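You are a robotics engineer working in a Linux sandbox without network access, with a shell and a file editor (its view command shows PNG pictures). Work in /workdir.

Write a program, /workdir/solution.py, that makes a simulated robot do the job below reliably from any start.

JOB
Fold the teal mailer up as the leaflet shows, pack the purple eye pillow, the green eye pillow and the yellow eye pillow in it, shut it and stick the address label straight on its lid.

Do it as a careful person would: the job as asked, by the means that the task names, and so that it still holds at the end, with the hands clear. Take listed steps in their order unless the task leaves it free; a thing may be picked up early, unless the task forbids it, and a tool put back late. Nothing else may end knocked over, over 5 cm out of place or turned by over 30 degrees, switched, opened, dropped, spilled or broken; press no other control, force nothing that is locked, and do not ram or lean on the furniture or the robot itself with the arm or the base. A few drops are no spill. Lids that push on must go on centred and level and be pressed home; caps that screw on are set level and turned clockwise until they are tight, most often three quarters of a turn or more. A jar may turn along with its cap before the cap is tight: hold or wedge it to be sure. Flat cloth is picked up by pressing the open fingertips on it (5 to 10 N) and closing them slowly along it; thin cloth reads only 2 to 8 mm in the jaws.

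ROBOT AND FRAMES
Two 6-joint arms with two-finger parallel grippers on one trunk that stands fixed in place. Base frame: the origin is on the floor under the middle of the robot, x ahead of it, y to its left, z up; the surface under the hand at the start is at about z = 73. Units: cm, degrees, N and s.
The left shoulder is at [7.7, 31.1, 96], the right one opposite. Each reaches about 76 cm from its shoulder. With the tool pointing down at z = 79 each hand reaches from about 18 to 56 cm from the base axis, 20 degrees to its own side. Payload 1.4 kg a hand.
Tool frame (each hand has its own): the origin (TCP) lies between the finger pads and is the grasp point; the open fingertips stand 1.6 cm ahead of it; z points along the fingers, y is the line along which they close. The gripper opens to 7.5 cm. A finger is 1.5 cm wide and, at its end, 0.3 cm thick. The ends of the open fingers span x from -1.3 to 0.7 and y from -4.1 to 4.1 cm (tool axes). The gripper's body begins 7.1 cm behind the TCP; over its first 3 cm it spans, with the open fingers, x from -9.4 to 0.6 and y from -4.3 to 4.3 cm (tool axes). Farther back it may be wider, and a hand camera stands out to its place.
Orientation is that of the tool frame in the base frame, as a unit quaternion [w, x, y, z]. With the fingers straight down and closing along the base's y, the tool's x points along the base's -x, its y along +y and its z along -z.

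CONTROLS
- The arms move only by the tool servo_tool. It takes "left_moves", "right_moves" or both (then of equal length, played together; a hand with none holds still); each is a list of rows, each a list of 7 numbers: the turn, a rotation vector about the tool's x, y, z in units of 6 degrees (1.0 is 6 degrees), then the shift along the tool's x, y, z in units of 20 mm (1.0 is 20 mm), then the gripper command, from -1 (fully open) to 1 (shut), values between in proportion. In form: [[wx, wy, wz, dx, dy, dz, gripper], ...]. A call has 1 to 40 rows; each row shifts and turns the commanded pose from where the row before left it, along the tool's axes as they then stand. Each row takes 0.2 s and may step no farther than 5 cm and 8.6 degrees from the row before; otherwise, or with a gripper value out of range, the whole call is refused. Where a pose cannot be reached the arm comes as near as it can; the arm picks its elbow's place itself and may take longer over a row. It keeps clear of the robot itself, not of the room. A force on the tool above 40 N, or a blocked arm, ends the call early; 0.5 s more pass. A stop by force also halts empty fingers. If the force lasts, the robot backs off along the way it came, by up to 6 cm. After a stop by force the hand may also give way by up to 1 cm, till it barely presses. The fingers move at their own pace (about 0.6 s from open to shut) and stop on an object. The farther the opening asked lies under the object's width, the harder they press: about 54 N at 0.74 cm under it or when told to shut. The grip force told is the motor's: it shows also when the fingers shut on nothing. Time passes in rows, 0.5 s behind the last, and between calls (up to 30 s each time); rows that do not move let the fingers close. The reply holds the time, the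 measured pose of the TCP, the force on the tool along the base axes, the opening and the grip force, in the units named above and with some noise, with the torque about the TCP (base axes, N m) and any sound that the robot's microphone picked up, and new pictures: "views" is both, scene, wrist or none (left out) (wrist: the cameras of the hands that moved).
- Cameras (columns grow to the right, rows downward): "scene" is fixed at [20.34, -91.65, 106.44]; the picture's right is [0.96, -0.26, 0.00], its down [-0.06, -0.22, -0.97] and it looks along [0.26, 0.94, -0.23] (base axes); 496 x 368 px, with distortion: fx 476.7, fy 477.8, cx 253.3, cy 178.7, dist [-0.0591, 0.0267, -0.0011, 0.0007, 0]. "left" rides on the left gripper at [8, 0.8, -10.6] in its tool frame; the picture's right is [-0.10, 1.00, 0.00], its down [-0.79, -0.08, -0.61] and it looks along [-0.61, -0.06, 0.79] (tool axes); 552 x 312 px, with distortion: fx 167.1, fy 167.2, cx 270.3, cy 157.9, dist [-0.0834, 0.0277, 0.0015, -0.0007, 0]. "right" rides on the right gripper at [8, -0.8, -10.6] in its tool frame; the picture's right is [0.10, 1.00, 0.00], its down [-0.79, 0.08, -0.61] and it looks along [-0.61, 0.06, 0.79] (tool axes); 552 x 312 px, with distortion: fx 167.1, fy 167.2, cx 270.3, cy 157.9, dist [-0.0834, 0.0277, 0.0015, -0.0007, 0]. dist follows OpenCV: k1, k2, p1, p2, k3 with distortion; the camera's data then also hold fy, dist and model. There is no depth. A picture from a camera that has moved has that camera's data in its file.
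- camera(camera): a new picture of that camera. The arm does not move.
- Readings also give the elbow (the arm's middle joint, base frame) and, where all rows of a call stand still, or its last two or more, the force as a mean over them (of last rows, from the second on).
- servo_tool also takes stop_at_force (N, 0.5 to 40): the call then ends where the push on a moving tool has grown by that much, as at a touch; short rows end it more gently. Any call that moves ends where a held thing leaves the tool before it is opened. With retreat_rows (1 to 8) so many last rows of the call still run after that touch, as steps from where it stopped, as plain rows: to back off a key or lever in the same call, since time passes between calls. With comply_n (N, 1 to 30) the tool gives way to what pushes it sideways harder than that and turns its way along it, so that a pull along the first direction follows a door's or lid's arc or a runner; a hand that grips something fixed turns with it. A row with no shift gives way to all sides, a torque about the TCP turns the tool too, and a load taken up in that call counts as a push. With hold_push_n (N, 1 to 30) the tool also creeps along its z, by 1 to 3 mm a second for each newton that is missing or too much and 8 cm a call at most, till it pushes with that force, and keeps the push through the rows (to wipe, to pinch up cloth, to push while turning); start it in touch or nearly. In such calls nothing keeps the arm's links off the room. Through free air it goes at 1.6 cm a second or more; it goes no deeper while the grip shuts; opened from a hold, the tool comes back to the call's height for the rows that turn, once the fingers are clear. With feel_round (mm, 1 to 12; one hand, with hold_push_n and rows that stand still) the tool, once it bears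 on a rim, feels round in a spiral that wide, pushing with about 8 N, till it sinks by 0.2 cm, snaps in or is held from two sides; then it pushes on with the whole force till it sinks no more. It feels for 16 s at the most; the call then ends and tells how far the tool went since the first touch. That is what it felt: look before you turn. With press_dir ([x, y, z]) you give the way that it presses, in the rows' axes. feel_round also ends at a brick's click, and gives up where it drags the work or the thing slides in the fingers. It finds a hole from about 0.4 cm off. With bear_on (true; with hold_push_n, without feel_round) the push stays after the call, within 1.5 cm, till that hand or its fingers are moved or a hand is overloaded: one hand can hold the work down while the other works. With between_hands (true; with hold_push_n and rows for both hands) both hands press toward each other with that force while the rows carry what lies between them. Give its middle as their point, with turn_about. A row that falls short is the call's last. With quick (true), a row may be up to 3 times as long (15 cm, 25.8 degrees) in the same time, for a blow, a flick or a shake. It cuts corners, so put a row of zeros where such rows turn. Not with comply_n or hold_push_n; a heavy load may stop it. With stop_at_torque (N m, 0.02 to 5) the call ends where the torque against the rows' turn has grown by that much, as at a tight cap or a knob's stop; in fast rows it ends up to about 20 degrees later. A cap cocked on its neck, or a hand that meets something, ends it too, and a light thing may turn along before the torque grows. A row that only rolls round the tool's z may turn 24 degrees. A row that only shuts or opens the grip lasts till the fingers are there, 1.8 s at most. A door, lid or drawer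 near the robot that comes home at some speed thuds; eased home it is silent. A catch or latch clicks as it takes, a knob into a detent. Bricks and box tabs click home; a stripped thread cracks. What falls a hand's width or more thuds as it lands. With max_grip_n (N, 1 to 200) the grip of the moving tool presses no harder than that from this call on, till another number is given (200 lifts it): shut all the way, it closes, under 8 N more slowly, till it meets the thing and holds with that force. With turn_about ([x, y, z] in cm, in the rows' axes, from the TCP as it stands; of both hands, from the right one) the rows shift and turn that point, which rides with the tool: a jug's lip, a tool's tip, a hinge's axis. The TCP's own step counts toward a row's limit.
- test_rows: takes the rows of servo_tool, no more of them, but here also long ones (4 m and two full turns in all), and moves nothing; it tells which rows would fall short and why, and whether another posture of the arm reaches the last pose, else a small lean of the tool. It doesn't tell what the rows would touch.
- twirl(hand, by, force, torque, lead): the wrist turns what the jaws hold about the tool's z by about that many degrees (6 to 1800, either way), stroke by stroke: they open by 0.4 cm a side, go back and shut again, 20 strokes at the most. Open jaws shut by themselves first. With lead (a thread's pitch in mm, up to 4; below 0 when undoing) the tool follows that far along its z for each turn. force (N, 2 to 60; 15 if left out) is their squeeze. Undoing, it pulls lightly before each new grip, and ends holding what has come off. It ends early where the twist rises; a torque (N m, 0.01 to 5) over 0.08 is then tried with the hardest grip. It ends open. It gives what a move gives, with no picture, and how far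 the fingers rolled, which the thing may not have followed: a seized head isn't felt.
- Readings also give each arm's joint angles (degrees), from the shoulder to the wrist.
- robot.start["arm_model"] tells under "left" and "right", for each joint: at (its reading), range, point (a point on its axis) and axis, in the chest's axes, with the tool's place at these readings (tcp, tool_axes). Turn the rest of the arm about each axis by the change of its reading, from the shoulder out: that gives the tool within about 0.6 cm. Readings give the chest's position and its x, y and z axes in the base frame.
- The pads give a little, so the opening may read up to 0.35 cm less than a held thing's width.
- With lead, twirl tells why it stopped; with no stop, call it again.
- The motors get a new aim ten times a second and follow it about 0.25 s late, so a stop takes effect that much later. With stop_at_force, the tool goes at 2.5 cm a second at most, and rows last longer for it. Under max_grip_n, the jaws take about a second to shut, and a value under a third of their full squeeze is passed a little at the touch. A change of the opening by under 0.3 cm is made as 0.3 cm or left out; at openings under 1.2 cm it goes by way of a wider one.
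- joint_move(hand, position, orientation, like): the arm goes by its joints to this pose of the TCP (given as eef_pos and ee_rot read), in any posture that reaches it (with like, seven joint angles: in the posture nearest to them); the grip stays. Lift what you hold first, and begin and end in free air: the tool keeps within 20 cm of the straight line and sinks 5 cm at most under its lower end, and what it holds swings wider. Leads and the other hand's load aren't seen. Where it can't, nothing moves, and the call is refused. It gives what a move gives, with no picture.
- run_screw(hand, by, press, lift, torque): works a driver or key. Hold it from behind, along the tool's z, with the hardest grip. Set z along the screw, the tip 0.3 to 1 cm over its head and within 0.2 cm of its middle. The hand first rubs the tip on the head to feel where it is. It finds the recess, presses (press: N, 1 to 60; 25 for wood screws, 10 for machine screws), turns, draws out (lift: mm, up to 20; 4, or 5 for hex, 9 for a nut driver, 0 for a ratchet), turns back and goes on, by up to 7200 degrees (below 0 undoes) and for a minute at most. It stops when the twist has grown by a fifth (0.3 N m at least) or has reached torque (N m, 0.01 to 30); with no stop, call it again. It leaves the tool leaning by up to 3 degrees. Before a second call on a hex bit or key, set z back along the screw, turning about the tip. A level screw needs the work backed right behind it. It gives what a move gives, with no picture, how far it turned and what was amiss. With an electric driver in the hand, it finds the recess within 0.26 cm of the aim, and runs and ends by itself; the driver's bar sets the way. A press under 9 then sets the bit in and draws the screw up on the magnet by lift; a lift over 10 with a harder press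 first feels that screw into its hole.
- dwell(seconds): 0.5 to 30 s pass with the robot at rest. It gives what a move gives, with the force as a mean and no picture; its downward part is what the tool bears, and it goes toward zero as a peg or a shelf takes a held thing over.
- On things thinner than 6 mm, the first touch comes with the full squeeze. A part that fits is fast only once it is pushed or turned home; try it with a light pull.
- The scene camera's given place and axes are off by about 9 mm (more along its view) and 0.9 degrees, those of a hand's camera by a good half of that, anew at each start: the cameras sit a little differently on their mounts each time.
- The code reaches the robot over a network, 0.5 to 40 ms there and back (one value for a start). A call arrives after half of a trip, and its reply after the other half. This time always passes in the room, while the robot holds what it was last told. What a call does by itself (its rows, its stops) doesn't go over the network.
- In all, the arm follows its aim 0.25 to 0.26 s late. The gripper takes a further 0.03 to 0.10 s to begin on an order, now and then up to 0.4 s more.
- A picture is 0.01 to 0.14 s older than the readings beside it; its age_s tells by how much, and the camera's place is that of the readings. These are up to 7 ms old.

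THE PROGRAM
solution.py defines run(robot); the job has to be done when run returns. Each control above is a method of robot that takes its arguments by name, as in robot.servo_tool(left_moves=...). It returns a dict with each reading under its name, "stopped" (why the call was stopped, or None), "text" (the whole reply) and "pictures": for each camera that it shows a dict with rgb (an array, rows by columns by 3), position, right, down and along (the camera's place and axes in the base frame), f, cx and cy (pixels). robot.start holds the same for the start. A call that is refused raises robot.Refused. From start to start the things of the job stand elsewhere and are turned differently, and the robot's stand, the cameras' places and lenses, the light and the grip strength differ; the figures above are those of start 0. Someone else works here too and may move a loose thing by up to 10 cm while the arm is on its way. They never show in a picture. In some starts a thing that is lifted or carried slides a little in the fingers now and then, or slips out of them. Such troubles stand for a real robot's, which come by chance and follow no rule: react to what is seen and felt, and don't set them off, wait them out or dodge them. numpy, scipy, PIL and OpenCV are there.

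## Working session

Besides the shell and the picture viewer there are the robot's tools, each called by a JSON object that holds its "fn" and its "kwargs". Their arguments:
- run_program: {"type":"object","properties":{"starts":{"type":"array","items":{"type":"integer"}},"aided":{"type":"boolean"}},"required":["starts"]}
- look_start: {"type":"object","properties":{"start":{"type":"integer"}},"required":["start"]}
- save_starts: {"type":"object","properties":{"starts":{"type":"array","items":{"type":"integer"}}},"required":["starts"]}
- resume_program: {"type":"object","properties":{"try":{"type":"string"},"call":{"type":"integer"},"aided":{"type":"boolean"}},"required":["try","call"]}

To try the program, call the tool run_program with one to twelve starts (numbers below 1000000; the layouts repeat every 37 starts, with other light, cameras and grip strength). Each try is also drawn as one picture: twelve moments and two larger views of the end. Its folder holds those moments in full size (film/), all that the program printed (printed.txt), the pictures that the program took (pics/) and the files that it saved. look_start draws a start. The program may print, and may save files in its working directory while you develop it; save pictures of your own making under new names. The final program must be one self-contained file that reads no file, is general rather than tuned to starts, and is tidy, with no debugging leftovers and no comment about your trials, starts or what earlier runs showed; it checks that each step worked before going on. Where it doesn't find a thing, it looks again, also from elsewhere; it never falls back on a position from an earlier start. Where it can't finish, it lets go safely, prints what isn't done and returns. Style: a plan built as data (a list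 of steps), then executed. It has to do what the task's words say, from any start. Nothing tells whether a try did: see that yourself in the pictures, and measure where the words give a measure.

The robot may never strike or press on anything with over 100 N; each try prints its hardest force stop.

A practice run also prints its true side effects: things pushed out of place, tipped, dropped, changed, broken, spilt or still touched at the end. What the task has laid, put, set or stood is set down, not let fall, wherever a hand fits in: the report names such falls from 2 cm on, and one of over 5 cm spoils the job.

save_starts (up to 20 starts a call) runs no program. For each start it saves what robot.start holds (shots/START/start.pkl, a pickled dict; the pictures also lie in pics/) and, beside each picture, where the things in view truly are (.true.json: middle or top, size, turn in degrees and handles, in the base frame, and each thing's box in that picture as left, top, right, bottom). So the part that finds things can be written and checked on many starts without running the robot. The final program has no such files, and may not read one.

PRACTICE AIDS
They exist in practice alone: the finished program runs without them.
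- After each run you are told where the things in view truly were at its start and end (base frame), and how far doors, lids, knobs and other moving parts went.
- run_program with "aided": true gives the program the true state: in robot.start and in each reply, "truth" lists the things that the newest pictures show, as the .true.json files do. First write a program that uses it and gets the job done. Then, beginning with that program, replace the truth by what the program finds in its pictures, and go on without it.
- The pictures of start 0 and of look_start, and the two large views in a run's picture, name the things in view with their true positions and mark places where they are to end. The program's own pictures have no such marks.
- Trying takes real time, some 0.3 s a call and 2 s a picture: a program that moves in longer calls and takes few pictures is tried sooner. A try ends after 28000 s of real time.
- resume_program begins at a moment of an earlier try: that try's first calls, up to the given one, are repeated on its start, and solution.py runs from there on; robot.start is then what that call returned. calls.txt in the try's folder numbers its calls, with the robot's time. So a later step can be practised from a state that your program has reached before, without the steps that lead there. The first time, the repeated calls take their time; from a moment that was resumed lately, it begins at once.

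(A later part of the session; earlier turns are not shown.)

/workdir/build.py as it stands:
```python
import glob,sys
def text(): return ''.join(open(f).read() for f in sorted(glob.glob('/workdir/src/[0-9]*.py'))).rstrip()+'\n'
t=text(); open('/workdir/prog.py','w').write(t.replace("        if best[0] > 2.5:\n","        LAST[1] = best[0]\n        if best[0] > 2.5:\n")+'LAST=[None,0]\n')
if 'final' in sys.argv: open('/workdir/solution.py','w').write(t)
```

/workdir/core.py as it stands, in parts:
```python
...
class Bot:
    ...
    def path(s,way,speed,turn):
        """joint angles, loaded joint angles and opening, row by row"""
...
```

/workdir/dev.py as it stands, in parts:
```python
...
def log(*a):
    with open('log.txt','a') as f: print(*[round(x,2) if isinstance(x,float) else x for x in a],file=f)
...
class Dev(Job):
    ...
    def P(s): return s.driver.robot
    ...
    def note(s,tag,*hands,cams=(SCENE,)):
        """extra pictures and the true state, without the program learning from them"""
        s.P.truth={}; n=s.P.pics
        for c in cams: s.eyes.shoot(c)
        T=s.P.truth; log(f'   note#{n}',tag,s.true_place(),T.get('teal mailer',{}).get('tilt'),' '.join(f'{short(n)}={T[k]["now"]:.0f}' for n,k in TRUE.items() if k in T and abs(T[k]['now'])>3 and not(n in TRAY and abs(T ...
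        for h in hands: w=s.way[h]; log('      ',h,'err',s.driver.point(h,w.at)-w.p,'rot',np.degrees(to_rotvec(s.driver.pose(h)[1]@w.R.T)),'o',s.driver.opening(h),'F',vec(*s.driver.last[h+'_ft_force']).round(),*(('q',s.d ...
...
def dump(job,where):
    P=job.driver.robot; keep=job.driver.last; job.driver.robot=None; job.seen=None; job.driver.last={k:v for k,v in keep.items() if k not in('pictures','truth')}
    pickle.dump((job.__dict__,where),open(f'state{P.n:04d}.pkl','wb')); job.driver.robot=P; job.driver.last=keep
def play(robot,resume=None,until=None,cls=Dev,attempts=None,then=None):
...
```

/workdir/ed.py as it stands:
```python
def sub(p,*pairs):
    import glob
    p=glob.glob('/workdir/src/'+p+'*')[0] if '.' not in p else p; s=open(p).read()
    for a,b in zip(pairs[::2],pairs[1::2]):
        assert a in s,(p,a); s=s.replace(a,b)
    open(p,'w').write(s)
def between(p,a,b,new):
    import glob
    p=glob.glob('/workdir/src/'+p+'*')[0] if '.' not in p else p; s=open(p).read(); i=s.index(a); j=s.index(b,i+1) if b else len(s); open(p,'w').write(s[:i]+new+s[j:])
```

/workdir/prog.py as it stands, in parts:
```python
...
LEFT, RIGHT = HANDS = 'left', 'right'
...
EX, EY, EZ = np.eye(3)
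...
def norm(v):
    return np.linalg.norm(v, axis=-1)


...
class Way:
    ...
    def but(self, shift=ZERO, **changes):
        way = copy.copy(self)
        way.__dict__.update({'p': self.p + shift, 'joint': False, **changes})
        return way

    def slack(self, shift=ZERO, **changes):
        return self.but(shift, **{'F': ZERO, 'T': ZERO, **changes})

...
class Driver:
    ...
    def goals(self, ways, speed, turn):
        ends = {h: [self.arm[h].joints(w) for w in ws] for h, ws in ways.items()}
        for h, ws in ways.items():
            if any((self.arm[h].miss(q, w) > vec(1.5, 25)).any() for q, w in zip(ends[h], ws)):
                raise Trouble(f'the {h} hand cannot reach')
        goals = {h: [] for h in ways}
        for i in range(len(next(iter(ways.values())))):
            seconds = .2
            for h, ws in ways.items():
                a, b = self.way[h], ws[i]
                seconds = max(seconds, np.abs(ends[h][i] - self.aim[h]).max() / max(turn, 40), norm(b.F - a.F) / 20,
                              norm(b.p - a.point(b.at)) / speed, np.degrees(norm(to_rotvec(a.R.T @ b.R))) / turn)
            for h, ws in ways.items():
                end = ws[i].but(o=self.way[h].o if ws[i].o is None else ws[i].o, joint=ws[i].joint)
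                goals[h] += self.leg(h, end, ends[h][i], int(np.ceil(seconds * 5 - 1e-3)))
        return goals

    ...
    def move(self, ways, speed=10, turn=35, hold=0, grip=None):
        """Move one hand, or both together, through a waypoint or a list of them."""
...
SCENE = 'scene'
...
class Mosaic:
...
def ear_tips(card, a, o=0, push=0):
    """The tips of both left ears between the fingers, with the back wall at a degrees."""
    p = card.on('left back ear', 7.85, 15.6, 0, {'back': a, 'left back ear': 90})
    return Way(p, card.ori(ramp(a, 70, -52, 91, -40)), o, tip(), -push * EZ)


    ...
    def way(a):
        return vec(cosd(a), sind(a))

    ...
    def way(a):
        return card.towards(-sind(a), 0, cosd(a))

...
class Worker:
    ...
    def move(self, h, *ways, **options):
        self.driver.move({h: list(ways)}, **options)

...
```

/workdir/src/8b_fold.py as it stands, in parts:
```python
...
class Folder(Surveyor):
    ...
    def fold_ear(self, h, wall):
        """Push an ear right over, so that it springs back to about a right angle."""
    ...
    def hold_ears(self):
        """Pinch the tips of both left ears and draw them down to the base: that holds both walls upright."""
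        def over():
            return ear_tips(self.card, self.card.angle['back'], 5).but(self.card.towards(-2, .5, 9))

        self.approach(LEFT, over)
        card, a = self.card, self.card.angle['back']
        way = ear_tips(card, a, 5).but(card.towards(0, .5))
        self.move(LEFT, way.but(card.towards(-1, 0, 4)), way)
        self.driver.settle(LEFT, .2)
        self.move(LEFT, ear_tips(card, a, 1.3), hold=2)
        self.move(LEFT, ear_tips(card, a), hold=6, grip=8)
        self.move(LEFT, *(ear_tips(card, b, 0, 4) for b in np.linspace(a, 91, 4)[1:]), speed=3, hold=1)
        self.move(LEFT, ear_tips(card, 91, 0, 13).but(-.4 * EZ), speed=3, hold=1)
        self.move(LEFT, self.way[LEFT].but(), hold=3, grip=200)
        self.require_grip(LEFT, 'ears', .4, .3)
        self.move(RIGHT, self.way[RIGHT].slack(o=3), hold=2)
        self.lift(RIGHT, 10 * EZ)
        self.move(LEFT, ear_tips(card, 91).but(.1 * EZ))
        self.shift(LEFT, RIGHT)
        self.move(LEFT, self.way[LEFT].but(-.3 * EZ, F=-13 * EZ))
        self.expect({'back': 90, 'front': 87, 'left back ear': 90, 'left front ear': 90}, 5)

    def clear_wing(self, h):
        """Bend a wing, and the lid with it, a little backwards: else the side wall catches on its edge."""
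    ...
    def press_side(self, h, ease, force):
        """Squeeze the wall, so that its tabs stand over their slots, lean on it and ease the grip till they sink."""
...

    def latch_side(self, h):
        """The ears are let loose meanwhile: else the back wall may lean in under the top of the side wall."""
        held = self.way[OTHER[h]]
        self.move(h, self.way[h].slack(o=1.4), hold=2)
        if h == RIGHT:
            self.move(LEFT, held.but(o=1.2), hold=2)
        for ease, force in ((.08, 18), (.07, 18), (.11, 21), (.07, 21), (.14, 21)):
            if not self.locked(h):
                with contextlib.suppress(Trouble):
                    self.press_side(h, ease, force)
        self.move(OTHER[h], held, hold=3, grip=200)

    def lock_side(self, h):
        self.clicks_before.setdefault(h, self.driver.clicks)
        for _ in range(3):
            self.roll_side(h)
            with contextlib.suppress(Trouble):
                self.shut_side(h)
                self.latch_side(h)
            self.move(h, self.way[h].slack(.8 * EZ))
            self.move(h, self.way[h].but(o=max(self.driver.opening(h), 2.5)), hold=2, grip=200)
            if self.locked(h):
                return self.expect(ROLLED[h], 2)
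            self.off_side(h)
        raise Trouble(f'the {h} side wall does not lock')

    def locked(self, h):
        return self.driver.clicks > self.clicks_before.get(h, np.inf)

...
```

```bash
cd /workdir; for s in 40 41 44 46 47 48 50 54 60 63; do echo $s $(grep -h "hold_ears" runs/106_start$s/log.txt | head -1) $(grep -h "note#.*rolled" runs/106_start$s/log.txt | head -1 | cut -c1-120); done; grep -n -A8 "hold_ears" runs/106_start44/log.txt | cut -c1-170 | head -40;  grep -n -A8 "hold_ears" runs/106_start60/log.txt | cut -c1-170 | head -30
```

```text
40 [218] t=338 6.4 hold_ears note#86 rolled [41.9 -1.2 -4.3] 0 Ro=90 Rt=59 Ri=83
41 [221] t=360 6.4 hold_ears note#91 rolled [41.4 4.5 2.3] 0 Ro=90 Rt=99 Ri=38
44 [236] t=360 6.4 hold_ears note#118 rolled [41.4 6.4 2.7] 0 Ro=90 Rt=72 Ri=68
46 [264] t=406 6.4 hold_ears note#105 rolled [40.8 0.3 -0.6] 0 Ro=90 Rt=99 Ri=41
47 [220] t=345 6.4 hold_ears note#91 rolled [41.1 8.5 2.6] 0 Ro=90 Rt=99 Ri=42
48 [234] t=368 6.4 hold_ears note#97 rolled [39.9 8.4 2.3] 0 Ro=90 Rt=99 Ri=37
50 [228] t=352 6.4 hold_ears note#92 rolled [40.8 4.2 7.5] 0 Ro=26 Rt=114 Ri=10
54 [234] t=369 6.4 hold_ears note#95 rolled [ 43. 0.3 -13.5] 0 Ro=90 Rt=99 Ri=46
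60 [245] t=371 6.4 hold_ears note#117 rolled [40. -8.9 2.6] 0 Ro=90 Rt=99 Ri=41
63 [235] t=373 6.4 hold_ears note#95 rolled [39.9 -7.4 1.8] 0 Ro=90 Rt=99 Ri=44 Rw=-6
60:[236] t=360 6.4 hold_ears
61-   look#88 l  231/16 [ 40.4   1.5 -10. ] err [ 0.   0.  -0.7]  front=87 Lfe=84 Lbe=86 Lw=15 
62-    STOP stopped in row 4 (left hand): the force on the tool passed its limit a of 4
63-  TROUBLE stopped in row 4 (left hand): the force on the tool passed its limit at 40 N (the readings are from after the stop); the commanded pose is now the measured o
64-   note#90 trouble [40.6  1.5 -9.3] 0 front=87 back=90
65-  RECOVER
66-   look#93 lr  504/12 [41.   0.8 -5.8] err [ 0.  -0.  -0.5]  Lfe=68 Lbe=86 Lw=15 
67-[264] t=392 6.0 clamp_front
68-   look#96 r  275/0 [40.9  0.9 -5.6] err [-0.1  0.  -0.3]  front=50 Lfe=68 Lw=15 
--
77:[287] t=423 6.4 hold_ears
78-   look#106 l  249/10 [40.7  0.9 -5.8] err [ 0.  -0.  -0.5]  front=87 Lfe=91 Lbe=86 Lw=13 
79-   gaps [0.3]
80-[301] t=447 6.5 fold_ear right back
81-   look#108 r  314/9 [40.8  6.2  0.6] err [ 0.1 -0.  -0.2]  front=87 back=91 Lfe=88 Lbe=88(92) Lw=13 Rbe=-10 
82-   look#110 r  265/14 [40.9  6.2  0.9] err [ 0.   0.  -0.8]  front=87 back=91 Lfe=88 Lbe=88(93) Rbe=89 
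83-[308] t=458 6.6 fold_ear right front
84-   look#112 r  307/7 [40.8  6.2  0.9] err [ 0.   0.  -0.8]  front=87 back=91 Lfe=88 Lbe=88(93) Lw=13 
85-   look#114 r  337/10 [40.8  6.2  0.8] err [ 0.   0.  -0.9]  front=87 Lfe=88 Lbe=88(93) Rfe=89(86) Rbe=89 
--
117:[418] t=598 6.4 hold_ears
118-   look#146 l  218/13 [41.7  5.8 -3.9] err [-0.  -0.  -0.7]  front=86 Lfe=82 Lbe=86 Lw=14 Rfe=84(91) Rbe=88 Ro=41(50) Ri=67(47) 
119-   gaps [0.23]
120-[431] t=618 6.5 fold_ear right back
121-[431] t=618 6.6 fold_ear right front
122-[431] t=618 6.7 lock_side right
123-   look#148 r  194/17 [41.5  6.  -3.2] err [ 0.   0.1 -0.9]  front=87 back=92 Lfe=88 Lbe=89(95) Lw=14 Ro=41 Ri=62(42) 
124-   note#150 rolled [42.4  6.7  1.7] 0 Ro=75 Rt=42 Ri=76
125-       right err [2.2 2.9 3.9] rot [ 5.2 -7.1  1. ] o 3.23 F [-1. -2.  9.]
66:[245] t=371 6.4 hold_ears
67-   look#91 l  297/9 [ 39.4 -12.6  -3. ] err [-0.2 -0.1 -0.6]  front=87 Lfe=88 Lbe=82 Lw=12 Rbe=-12 
68-    STOP stopped in row 4 (left hand): the force on the tool passed its limit a of 4
69-  TROUBLE stopped in row 4 (left hand): the force on the tool passed its limit at 40 N (the readings are from after the stop); the commanded pose is now the measured o
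70-   note#93 trouble [ 39.7 -12.5  -2.4] 0 front=87 Lw=12
71-  RECOVER
72-   look#96 lr  493/17 [ 40.4 -13.3   0.6] err [-0.  0.  0.]  Lfe=82 Lbe=82 Lw=12 
73-[270] t=399 6.0 clamp_front
74-   look#99 r  260/9 [ 40.3 -13.3   0.6] err [-0.1 -0.   0. ]  front=50 Lfe=82 Lw=12 
--
81:[286] t=421 6.4 hold_ears
82-   look#105 l  276/17 [ 40.1 -13.5   0.6] err [-0.2 -0.2  0.1]  front=87 Lfe=82 Lbe=82 Lw=15 
83-   gaps [0.25]
84-[300] t=442 6.5 fold_ear right back
85-   look#107 r  213/21 [39.6 -9.8  0.5] err [-0.  0. -0.]  front=92(80) back=90 Lfe=89 Lbe=89 Lw=15 Rbe=-11 off [-0.2 -0.1 -0.1]
86-   look#109 r  201/12 [39.7 -9.8  1.3] err [-0.1 -0.  -0.2]  front=92(81) back=90 Lfe=89 Lbe=89 Rbe=89 
87-[307] t=455 6.6 fold_ear right front
88-   look#111 r  252/5 [39.7 -9.8  1.3] err [-0.1  0.  -0.2]  front=92(81) back=90 Lfe=89 Lbe=89 Lw=15 
89-   look#113 r  249/11 [39.3 -9.2 -1.3] err [-0.  -0.1  0.1]  front=92(78) back=91 Lfe=91(87) Lbe=90 Rfe=93(85) Rbe=89 
```

```bash
cd /workdir; sed -n 236,252p runs/106_start44/calls.txt | cut -c1-260; sed -n 247,258p runs/106_start60/calls.txt | cut -c1-200
```

```text
236 360.6 s camera
237 366.1 s servo_tool
238 366.2 s camera
239 366.2 s camera
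240 368.1 s servo_tool
241 368.9 s servo_tool
242 369.6 s servo_tool
243 370.3 s servo_tool
244 371.4 s servo_tool
245 373.6 s servo_tool
246 374.9 s servo_tool
247 376.2 s servo_tool
248 377.7 s dwell
249 378.5 s joint_move
250 379.2 s joint_move
251 379.2 s camera
252 379.2 s camera
247 375.3 s camera
248 375.4 s camera
249 377.3 s servo_tool
250 378.4 s servo_tool
251 380.9 s servo_tool
252 382.3 s servo_tool
253 383.6 s servo_tool
254 385.1 s dwell
255 385.8 s joint_move
256 386.5 s joint_move
257 386.5 s camera
258 386.5 s camera
```

```bash
cd /workdir; cat ed.py; cp -r src old/src_c18; PYTHONPATH=. python3 - <<'E'
from ed import *
sub('2_',"norm(b.F - a.F) / 20","norm(b.F - a.F) / 12")
sub('8b',"self.move(LEFT, ear_tips(card, 91, 0, 13).but(-.4 * EZ), speed=3, hold=1)\n        self.move(LEFT, self.way[LEFT].but(), hold=3, grip=200)",
"self.move(LEFT, ear_tips(card, 91, 0, 13).but(-.4 * EZ), speed=.3, hold=1)\n        self.move(LEFT, self.way[LEFT].but(), hold=2, grip=12)")
between('8b',"    def latch_side","    def lock_side",'''    def latch_side(self, h):
        self.move(h, self.way[h].slack(o=1.4), hold=2)
        for ease, force in ((.08, 18), (.07, 18), (.11, 21), (.07, 21), (.14, 21)):
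            if not self.locked(h):
                with contextlib.suppress(Trouble):
                    self.press_side(h, ease, force)

''')
E
python3 build.py; grep -n -A12 "def latch_side" src/8b_fold.py
cat > solution.py <<'E'
import sys; sys.path.insert(0,'/workdir')
from dev import *
def exp(s):
    s.hold_ears(); s.note('held',LEFT,cams=(SCENE,RIGHT)); s.fold_ear(RIGHT,'back'); s.fold_ear(RIGHT,'front'); s.clear_wing(RIGHT); s.note('cleared',LEFT,cams=(SCENE,RIGHT)); log('n',s.P.n); dump(s,(6,8)); s.lock_side(RIGHT)
def run(robot): play(robot,resume=('106_start50',228),then=exp)
E
```

```text
def sub(p,*pairs):
    import glob
    p=glob.glob('/workdir/src/'+p+'*')[0] if '.' not in p else p; s=open(p).read()
    for a,b in zip(pairs[::2],pairs[1::2]):
        assert a in s,(p,a); s=s.replace(a,b)
    open(p,'w').write(s)
def between(p,a,b,new):
    import glob
    p=glob.glob('/workdir/src/'+p+'*')[0] if '.' not in p else p; s=open(p).read(); i=s.index(a); j=s.index(b,i+1) if b else len(s); open(p,'w').write(s[:i]+new+s[j:])
289:    def latch_side(self, h):
290-        self.move(h, self.way[h].slack(o=1.4), hold=2)
291-        for ease, force in ((.08, 18), (.07, 18), (.11, 21), (.07, 21), (.14, 21)):
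292-            if not self.locked(h):
293-                with contextlib.suppress(Trouble):
294-                    self.press_side(h, ease, force)
295-
296-    def lock_side(self, h):
297-        self.clicks_before.setdefault(h, self.driver.clicks)
298-        for _ in range(3):
299-            self.roll_side(h)
300-            with contextlib.suppress(Trouble):
301-                self.shut_side(h)
```

{"fn": "resume_program", "kwargs": {"try": "106_start50", "call": 228, "aided": true}}

```text
start 50: the program ran to its end; ended at 445 s after 69 calls; force stops 1, the hardest at 40 N; side effects: order box left front ear is still touched; order box left back ear is still touched; picture: runs/119_start50/film.png
truly, at the start (base frame, cm): teal mailer middle [37.0, -2.6, 73.1], turned -97.0 degrees; eye pillow middle [27.6, 24.1, 73.9], turned -179.0 degrees; teal mailer inside top [37.4, -2.7, 73.3], turned -97.0 degrees; eye pillow middle [56.9, 20.0, 73.9], turned 16.0 degrees; eye pillow middle [44.4, 24.1, 73.9], turned 70.0 degrees; address label middle [45.3, -45.7, 80.5], turned -53.0 degrees; teal mailer right outer wall middle [35.3, -16.6, 73.1], turned to 0.0 degrees (shut 90.0, open 0.0); teal mailer right front ear middle [25.7, -14.8, 73.1], turned to -0.0 degrees (shut 90.0, open 0.0); teal mailer front wall middle [27.2, -1.4, 73.1], turned to 0.0 degrees (shut 90.0, open 0.0); teal mailer right wall top middle [34.9, -20.2, 73.1], turned to 0.0 degrees (shut 90.0, open 0.0); foam insert middle [36.7, 43.5, 75.3], turned -89.0 degrees; teal mailer right inner wall middle [34.4, -23.7, 73.1], turned to 0.0 degrees (shut 90.0, open 0.0); teal mailer right back ear middle [45.1, -17.2, 73.1], turned to 0.0 degrees (shut 90.0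, open 0.0); teal mailer back wall middle [46.8, -3.8, 73.1], turned to -0.0 degrees (shut 90.0, open 0.0); gift tray middle [36.7, 62.0, 75.1], turned -90.0 degrees; teal mailer left front ear middle [28.9, 11.9, 73.1], turned to -0.0 degrees (shut 90.0, open 0.0)
truly, at the end (base frame, cm): teal mailer middle [41.1, 0.7, 73.2], turned -85.0 degrees; eye pillow middle [35.6, 33.3, 73.9], turned 178.0 degrees; teal mailer inside top [41.5, 0.8, 73.3], turned -85.0 degrees; eye pillow middle [52.9, 31.1, 73.9], turned 10.0 degrees; eye pillow middle [44.2, 33.1, 73.9], turned 1.0 degrees; address label middle [45.3, -45.7, 80.5], turned -53.0 degrees; teal mailer right inner wall middle [41.9, -9.4, 76.6], turned to 99.3 degrees (shut 90.0, open 0.0); teal mailer right outer wall middle [42.0, -10.1, 76.4], turned to 89.7 degrees (shut 90.0, open 0.0); teal mailer right back ear middle [45.5, -9.5, 76.2], turned to 89.6 degrees (shut 90.0, open 0.0); teal mailer right wall top middle [42.0, -9.8, 79.7], turned to 79.9 degrees (shut 90.0, open 0.0); teal mailer left outer wall middle [40.0, 14.8, 73.2], turned to 0.2 degrees (shut 90.0, open 0.0); teal mailer left back ear middle [43.9, 11.6, 76.3], turned to 87.5 degrees (shut 90.0, open 0.0); teal mailer left front ear middle [36.3, 11.0, 76.6], turned to 86.9 degrees (shut 90.0, open 0.0); teal mailer right front ear middle [38.0, -10.1, 76.6], turned to 89.6 degrees (shut 90.0, open 0.0); teal mailer left wall top middle [39.7, 18.4, 73.3], turned to 0.0 degrees (shut 90.0, open 0.0); teal mailer left inner wall middle [39.4, 21.9, 73.3], turned to -0.1 degrees (shut 90.0, open 0.0)
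truly, parts that move: teal mailer right outer wall turns from 90 (shut) to 0 (open) degrees: 0 at the start, -0.1 to 90.4 on the way, 89.7 at the end; teal mailer right front ear turns from 90 (shut) to 0 (open) degrees: -0 at the start, -0.3 to 166.2 on the way, 89.6 at the end; teal mailer front wall turns from 90 (shut) to 0 (open) degrees: 0 at the start, 0 to 87.1 on the way, 86 at the end; teal mailer right wall top turns from 90 (shut) to 0 (open) degrees: 0 at the start, 0 to 98.7 on the way, 79.9 at the end; teal mailer right inner wall turns from 90 (shut) to 0 (open) degrees: 0 at the start, 0 to 111 on the way, 99.3 at the end; teal mailer right back ear turns from 90 (shut) to 0 (open) degrees: 0 at the start, -26.7 to 164.4 on the way, 89.6 at the end; teal mailer back wall turns from 90 (shut) to 0 (open) degrees: -0 at the start, -0.1 to 148.5 on the way, 91.5 at the end; teal mailer left front ear turns from 90 (shut) to 0 (open) degrees: -0 at the start, -0 to 162 on the way, 86.9 at the end
```

```bash
cd /workdir; cut -c1-190 runs/119*/log.txt
```

```text
   look#0 l  242/12 [39.9 -7.7 -4.4] err [ 0.   0.  -0.8]  front=87 Lfe=85(89) Lbe=83 Lw=12 
   note#2 held [39.5  0.3  2.5] 0 front=86 back=92 Lfe=87 Lw=12
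       left err [-1.2  0.4 -0.7] rot [ 1.   2.7 -0.4] o 0.29 F [-0. -0. 14.]
   look#4 r  241/41 [39.4  0.3  2.5] err [0.  0.1 0.1]  front=86 back=92 Lfe=87 Lbe=87(94) Lw=12 Rbe=-11 
   look#6 r  215/35 [39.5  0.4  3. ] err [-0.   0.1  0.5]  back=92 lid=3 Lfe=87 Lbe=87(94) Lw=12 Rbe=87 
   look#8 r  287/15 [39.5  0.3  2.9] err [0.  0.1 0.4]  front=86 back=92 lid=3 Lfe=87 Lbe=87(95) Lw=12 
   look#10 r  269/15 [39.5  0.3  2.8] err [-0.  -0.   0.4]  front=86(82) lid=3 Lfe=87 Lbe=87(95) Rfe=88 Rbe=86 
   note#12 cleared [40.1  0.5  5.5] 1 front=86 Lfe=86 Lw=12 Rbe=86 Rw=-5
       left err [-1.1  0.6 -0.7] rot [1.1 2.5 0.1] o 0.32 F [-0. -2. 14.]
n 264
   look#14 r  199/35 [40.1  0.7  5.9] err [-0.   0.3  0.4]  front=86 back=92 Lfe=86 Lbe=88(95) Lw=12 
   look#16 r  197/33 [40.2  0.7  5.6] err [0.  0.3 0.2]  front=86 back=92 Lfe=86 Lbe=88(95) Lw=12 
   note#18 rolled [40.2  0.8  5.5] 0 Lfe=87 Ro=90 Rt=99 Ri=39 Rw=-5
       right err [0.3 0.1 0.7] rot [ 0.2 -1.2 -0. ] o 3.04 F [-1. -2.  4.]
   shut [1.51, 1.19]
    STOP stopped in row 2 (right hand): the force on the tool passed its limit  of 5
    !! heard: click, click
   latch [0.86, 0.86, 0.85, 0.85]
   note#20 latched [40.4  0.8  5.5] 0 Ro=90 Rt=80 Ri=99
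       right err [-0.2 -0.  -0.3] rot [-0.1  0.6  0.1] o 1.4 F [ 0.  0. 12.]
```

```bash
cd /workdir; for s in 57 47 60 53; do echo == $s; grep -n -B3 -A3 "body\|leant\|blocked" runs/106_start$s/log.txt | cut -c1-330 | head -24; done; grep -l "robot's\|body" runs/*/log.txt | wc -l
```

```text
== 57
21-   look#45 l  224/10 [31.9  5.6  4.4] err [-0.1 -0.1 -0.3]  Lw=14 
22-[116] t=178 3.1 raise_back
23-   look#47 r  272/18 [31.9  5.5  4.4] err [-0.1 -0.2 -0.2]  Lw=14 
24:    !! right hand out of reach, approached as far as the arm can: row 8 (row 8: the arm would meet the robot's body; short by 1.2 cm and 
25-  TROUBLE a pose is out of reach []
26-   note#49 trouble [32.   5.7  4.7] 0 Lw=14
27-  RECOVER
--
29-[134] t=192 3.0 prise left wing
30-[134] t=192 3.1 raise_back
31-   look#55 r  294/11 [31.8  5.6  4.5] err [-0.1  0.  -0.2]   
32:    !! right hand out of reach, approached as far as the arm can: row 8 (row 8: the arm would meet the robot's body; short by 1.8 cm and 
33-  TROUBLE a pose is out of reach []
34-   note#57 trouble [32.   5.6  4.7] 0 
35-  RECOVER
--
37-[152] t=206 3.0 prise left wing
38-[152] t=206 3.1 raise_back
39-   look#63 r  295/10 [31.9  5.6  4.5] err [-0.1 -0.  -0.2]   
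40:    !! right hand out of reach, approached as far as the arm can: row 8 (row 8: the arm would meet the robot's body; short by 1.7 cm and 
41-  TROUBLE a pose is out of reach []
42-   note#65 trouble [32.   5.6  4.7] 0 
43-GAVE UP 311 s real
== 47
165-[555] t=837 15.0 lay_label
166-    MOVED address label [40.9, 0.0, 86.3] [43.5, -1.3, 84.8]
167-   look#169 r  334/30 [43.3  0.3  5.2] err [ 0.  -0.  -0.4]  front=86 back=91 lid=91 tuck=89 Lfe=87(91) Lbe=88(97) Lo=42 Li=65(42) Rfe=90(79) Rw=94(90) 
168:    !! right hand out of reach, approached as far as the arm can: row 9 (row 9: the arm would meet the robot's body; short by 0.6 cm and 
169-  TROUBLE a pose is out of reach []
170-    MOVED address label [43.5, -1.3, 84.8] [43.1, -1.3, 79.7]
171-   note#171 trouble [43.2  0.3  5.6] 0 front=86 back=91 lid=91 tuck=89 Lo=42 Lt=45 Li=65 Lw=103 Ro=90 Rt=88 Ri=92 Rw=94
== 60
16-[84] t=143 1.1 home left
17-[85] t=146 2.0 lay_straight
18-   look#33 r  291/4 [ 44.3  -7.2 -26.4] err [0. 0. 0.]   
19:    STOP stopped in row 22 (left hand): the arm was blocked (hand on something  of 28
20:    !! left hand out of reach, approached as far as the arm can: row 21 (row 21: the arm would meet the robot's body; short by 0.9 cm and
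21:  TROUBLE stopped in row 22 (left hand): the arm was blocked (hand on something outside); the commanded pose is now the measured one []
22-   note#35 trouble [ 38.5  -6.  -12.4] 0 
23-  RECOVER
24-   look#38 lr  437/3 [ 38.4  -6.3 -12.5] err [-0.  0. -0.]   
== 53
14
```

```bash
cd /workdir; cat src/8a_survey.py
```

```text
# ---------------------------------------------------------------- finding the things and making room

# Joint angles, alike for both arms, from which the hand cameras see the table in many different ways.
SURVEY = [(0, 21, 112, 69, 40, -85), (26, 42, 83, 15, 42, -79), (11, 19, 141, -41, 70, -100),
          (63, 19, 138, -35, 144, -43), (26, 4, 123, 54, 113, -95), (61, 49, 84, 74, 141, -70),
          (9, 19, 143, -24, 36, 101), (62, 6, 102, 55, 111, 58), (33, 63, 36, 80, 51, 33), (-4, 46, 68, 82, 71, 38)]
UPRIGHT = {'front': 90, 'back': 90}
ROLLED = {h: {f'{h} {name}': 90 for name in ('outer', 'top', 'inner', 'front ear', 'back ear')} for h in HANDS}
TRAY = {**UPRIGHT, **ROLLED[LEFT], **ROLLED[RIGHT]}
# For each part of the work: its waypoints, the creases that are bent by then, and the x that suit it, best first.
PARTS = {'flat': (flat_work, {}, (37, 35.5, 34, 32.5)),
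         'front': (front_work, {'back': 70}, (41, 42.5, 39.5)),
         RIGHT: (lambda card: side_work(card, RIGHT), UPRIGHT, (41, 39.5, 42.5)),
         LEFT: (lambda card: side_work(card, LEFT), {**UPRIGHT, **ROLLED[RIGHT]}, (41, 39.5, 42.5)),
         'pack': (pack_work, TRAY, (39.5, 41, 38)),
         'lid': (lid_work, TRAY, (48, 46.5, 45)),
         'shut': (shut_work, TRAY, (43.5, 45, 42))}


def balls_round(points, radius):
    return np.c_[points, np.full(len(points), radius)]


def room_to(block, balls):
    return (block.distance(balls[:, :3]) - balls[:, 3]).min()


class Surveyor(Worker):
    """Finds the things and decides where each part of the work is done."""

    def survey(self):
        """Picture the flat card from many sides and calibrate the arms and cameras on it."""
        self.card, self.blocks = None, {'things': Block((45, 0, TABLE + 3), 0, (60, 140, 10), 0)}
        self.home(*HANDS)
        shots = [self.eyes.shoot(camera) for camera in (SCENE, *HANDS)]
        for h in HANDS:
            for q in SURVEY:
                self.go(h, Way(*self.arm[h].true(vec(*q), np.zeros(len(ERROR_SPREAD)))))
                shots.append(self.eyes.shoot(h))
            self.home(h)
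        shots += [self.eyes.shoot(camera) for camera in (*HANDS, SCENE)]
        self.eyes.reset()
        card = find_flat([self.eyes.view(shot) for shot in shots[-3:]])
        self.require(card, 'the mailer is not in sight')
        card, agree = self.eyes.calibrate(shots[::-1], card)
        counts = [sum(a for shot, a in zip(shots[::-1], agree) if shot.camera == h) for h in HANDS]
        self.require(min(sum(agree[:3]), sum(agree[-3:])) >= 2 and min(counts) >= 8, 'the pictures do not agree')
        self.find_things([self.eyes.view(shot) for shot in shots], card)

    def scan(self, h):
        """Views of the table on the side of a hand."""
        views = []
        for x, y, tilt, lean in ((30, 22, 0, 0), (34, 40, -15, 0), (46, 38, -35, -5), (46, 16, -35, 5)):
            self.go(h, Way(vec(x, SIDE[h] * y, 95), Card(0, 0, 0).ori(tilt, SIDE[h] * lean)))
            views += self.views(h)
        return views

    def seek(self, name, views=()):
        """Find a pillow or the label anywhere on its side of the table, from other places if need be."""
        for _ in range(3):
            if views and name == 'label':
                found = find_label(views, vec(50, -36, TABLE + FEEDER[2]), 30)
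            else:
                found = views and find_pillow(views, name, vec(44, 22, TABLE + PILLOW[2] / 2), 38)
            if found:
                return found
            views = self.scan(RIGHT if name == 'label' else LEFT)
        raise Trouble(f'the {name} {"" if name == "label" else "pillow "}is not in sight')

    def find_things(self, views, card):
        pillows = {colour: self.seek(colour, views) for colour in COLOURS}
        foam = find_foam(views) or find_foam(self.scan(LEFT))
        foam = foam or Block((40, max(pillow.centre[1] for pillow in pillows.values()) + 12, TABLE + 2), 0, FOAM)
        self.card, self.blocks = card, {**pillows, **surroundings(card, self.seek('label', views), foam)}

    def crowding(self, part, places):
        """How much room the card and the hands lack for a part of the work, with the card at each place."""
        work, angles, _ = PARTS[part]
        blocks = {name: block for name, block in self.blocks.items() if name not in COLOURS}
        if part not in ('pack', 'lid', 'shut'):
            blocks['parked'] = Block((43.5, blocks['foam'].centre[1] - 7, TABLE - 4), 0, (22.4, 19, 11.6), -.3)
        card, turns, shifts = Card(0, 0, 0).copy(angles=angles), rot(EZ, places[:, 2]), places[:, None] * (1, 1, 0)
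        points = card.cloud()[::5] @ flip(turns) + shifts
        lack = sum((np.maximum(1.5 + min(4 * block.room, 0) - block.distance(points), 0) ** 2).sum(1)
                   for block in blocks.values())
        for h, ways in work(card).items():
            p = np.array([way.point() for way in ways]) @ flip(turns) + shifts
            R = turns[:, None] @ np.array([way.R for way in ways])
            Q = self.arm[h].solve(p.reshape(-1, 3), R.reshape(-1, 3, 3))
            room = clearance(self.arm[h].balls(Q, 2), blocks=blocks)
            room['table'] = np.minimum(Arm.margin(Q) - 4, (Q[:, 2] - 40) / 2) / 4
            lack = lack + (np.maximum(.5 - np.array(list(room.values())), 0) ** 2).sum(0).reshape(len(p), -1).sum(1)
        return lack

    def choose_sites(self):
        """The folding keeps to the right of the room that the pillows need."""
        last = None
        for part, (_, _, xs) in PARTS.items():
            places = vec(*itertools.product(xs, range(-14, 15, 2), (0, -8, 8, -16)))
            x, y, yaw = places.T
            liked = min(self.blocks['foam'].centre[1] - 50, 1) if part not in ('pack', 'lid', 'shut') else 1
            cost = .03 * (x - xs[0]) ** 2 + .006 * (y - liked) ** 2 + .004 * yaw ** 2
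            cost += .3 * (places != last).any(1) + (0 if last is None else .004 * (yaw - last[2]) ** 2)
            last = self.sites[part] = places[(self.crowding(part, places) + cost).argmin()]

    def needed_room(self):
        """Balls that fill what the card and the left hand will take up low over the table."""
        cards, balls = [self.card.copy((self.card.place() + self.sites['flat']) / 2)], []
        for part in ('flat', 'front', RIGHT, LEFT):
            work, angles, _ = PARTS[part]
            cards.append(Card(*self.sites[part]).copy(angles=angles))
            for way in work(cards[-1])[LEFT]:
                balls.append(np.column_stack(self.arm[LEFT].balls(self.arm[LEFT].joints(way), way.o)[:2]))
        balls = np.vstack(balls + [balls_round(card.cloud(), .8) for card in cards])
        return balls[balls[:, 2] - balls[:, 3] < TABLE + 4]

    def parking(self, colour, balls):
        """Free places for a pillow in three rows beside the foam, best first, each with the room left to the balls."""
        others = [block for name, block in self.blocks.items() if name != colour]
        points, spots = self.card.cloud(), []
        for x, y in itertools.product((35, 43.5, 52), self.blocks['foam'].centre[1] - np.arange(9.8, 24, 1.)):
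            spot = Block((x, y, TABLE + PILLOW[2] / 2), 90, PILLOW, 0)
            rim = spot.centre + vec(*itertools.product((-6, -3, 0, 3, 6), (-4.2, 0, 4.2), (0,))) @ spot.R.T
            if min(block.distance(rim).min() for block in others) > .9 and spot.distance(points).min() > 1.5:
                spots.append((min(room_to(spot, balls), 1.5), spot))
        return sorted(spots, key=lambda found: .02 * abs(found[1].centre[0] - 43) - found[0])

    def clear_pillows(self):
        """Lay aside the pillows that would be in the way, and first those that take up the places for them."""
        balls, loose = self.needed_room(), list(COLOURS)
        for _ in range(5):
            rooms = {colour: room_to(self.blocks[colour], balls) for colour in loose}
            spots = {colour: found for colour in loose if (found := self.parking(colour, balls))}
            if not spots or min(rooms.values()) > .3:
                return
            colour = max(spots, key=lambda colour: spots[colour][0][0] + 1.2 * (rooms[colour] <= .3))
            best = spots[colour][0][0]
            if best < rooms[colour] <= .3 or self.transfer(colour, [s for r, s in spots[colour] if r > best - 1], 55):
                loose.remove(colour)
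            else:
                self.drag(colour)

    def pillow_grips(self, colour, spots, steepest):
        """How to grip a pillow and how to set it down at one of the spots; None if there is no room for that."""
        pillow, card = self.blocks.pop(colour), self.card.raised()

        def take(*grip):
            return [pillow_grip(pillow, *grip).but(z * EZ) for z in (0, 4)]

        def put(spot, *grip):
            return [pillow_grip(spot, *grip).but(z * EZ, o=6.3) for z in (0, 4)]

        found = None
        for tilt in (t for t in (0, -10, 10, -20, 20, -32, 32, -44, 44, -55, 55) if abs(t) <= steepest):
            grip, room = self.choose(LEFT, take, (0, 180), [tilt], [0], (0, 8, -8), (0, 14, -14), card=card)
            if room > 0:
                goal, room = self.choose(LEFT, put, spots, (180, 0), [tilt], [0], (0, -8, 8, -12, 12), card=card)
                if room > 0:
                    found = grip, put(*goal)[0].but(o=0), goal[0]
                    break
        self.blocks[colour] = pillow
        return found

    def see_pillow(self, colour):
        """Look closely at a pillow; tells whether it still lies where it was thought to."""
        before = self.blocks[colour]
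        now = find_pillow(self.views(LEFT), colour, before.centre, 15) or self.seek(colour)
        now.yaw = before.yaw + wrap(now.yaw - before.yaw, 180)
        self.blocks[colour] = Block(now.centre, now.yaw, PILLOW, 0)
        return norm(now.centre - before.centre) < 1.5 and abs(now.yaw - before.yaw) < 8

    def transfer(self, colour, spots, steepest):
        """Take a pillow to one of the spots; False if it cannot be gripped for that."""
        for _ in range(4):
            found = self.pillow_grips(colour, spots, steepest)
            if not found:
                return False
            grip, goal, spot = found
            self.go(LEFT, pillow_grip(self.blocks[colour], *grip).but(7 * EZ))
            if self.see_pillow(colour) and self.carry_pillow(colour, pillow_grip(self.blocks[colour], *grip), goal):
                self.blocks[colour] = spot
                return True
        raise Trouble(f'the {colour} pillow keeps getting away')

    def carry_pillow(self, colour, way, goal):
        """Tells whether the pillow stayed in the fingers until it was set down."""
        def holds():
            return abs(self.gap(LEFT, 5.1) - 5.2) < .8

        self.move(LEFT, way.but(3 * EZ), way.but(.3 * EZ))
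        self.driver.settle(LEFT, .25)
        self.move(LEFT, way, way.but(o=0), hold=6, grip=12)
        self.move(LEFT, way.but(4.5 * EZ, o=0), speed=12)
        pillow, walled = self.blocks.pop(colour), self.card.raised() is not None
        try:
            if holds():
                self.arm[LEFT].load = pillow_balls(pillow, way)
                self.go(LEFT, goal.but(vec(0, 0, TABLE + 9.5 - goal.p[2] if walled else 4.5)))
            arrived = holds()
            if arrived:
                self.move(LEFT, goal.but(1.5 * EZ), goal, speed=7)
                self.driver.settle(LEFT, .25)
                arrived = holds()
        finally:
            self.arm[LEFT].load, self.blocks[colour] = np.zeros((0, 5)), pillow
        self.move(LEFT, self.way[LEFT].but(o=6.3), hold=2)
        self.move(LEFT, self.way[LEFT].but(self.way[LEFT].R[:, 2] * (-8 if walled else -4)), grip=200)
        if not arrived:
            self.blocks[colour] = self.seek(colour)
        return arrived

    def drag(self, colour):
        """Draw a pillow that cannot be gripped where it lies towards the middle of the left arm's reach."""
        def make(along, tilt, roll):
            pillow = self.blocks[colour]
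            heading = np.degrees(np.arctan2(*(pillow.centre - self.arm[LEFT].base)[1::-1]))
            R = rot(EZ, heading) @ rot(EY, tilt) @ rot(EZ, roll) @ DOWN
            return [Way(pillow.centre + pillow.R @ vec(along, 0, PILLOW[2] / 2 + z), R, 0, tip()) for z in (4, .6)]

        goal = vec(42, self.blocks['foam'].centre[1] - 15, TABLE)
        nearer = np.sign((goal - self.blocks[colour].centre) @ self.blocks[colour].R[:, 0])
        grip, _ = self.choose(LEFT, make, (3 * nearer, 0), (0, -20, -35, -50, 20), (0, 30, -30))
        self.go(LEFT, make(*grip)[0])
        self.see_pillow(colour)
        way, towards = make(*grip)[1].but(-.6 * EZ), (goal - self.blocks[colour].centre) * (1, 1, 0)
        shift = unit(towards) * min(norm(towards), 9)
        self.move(LEFT, way.but(2 * EZ), way, way.but(F=-3 * EZ), way.but(shift, F=-3 * EZ), speed=5)
        self.lift(LEFT, 6 * EZ)
        self.blocks[colour].centre += shift
        self.see_pillow(colour)
```

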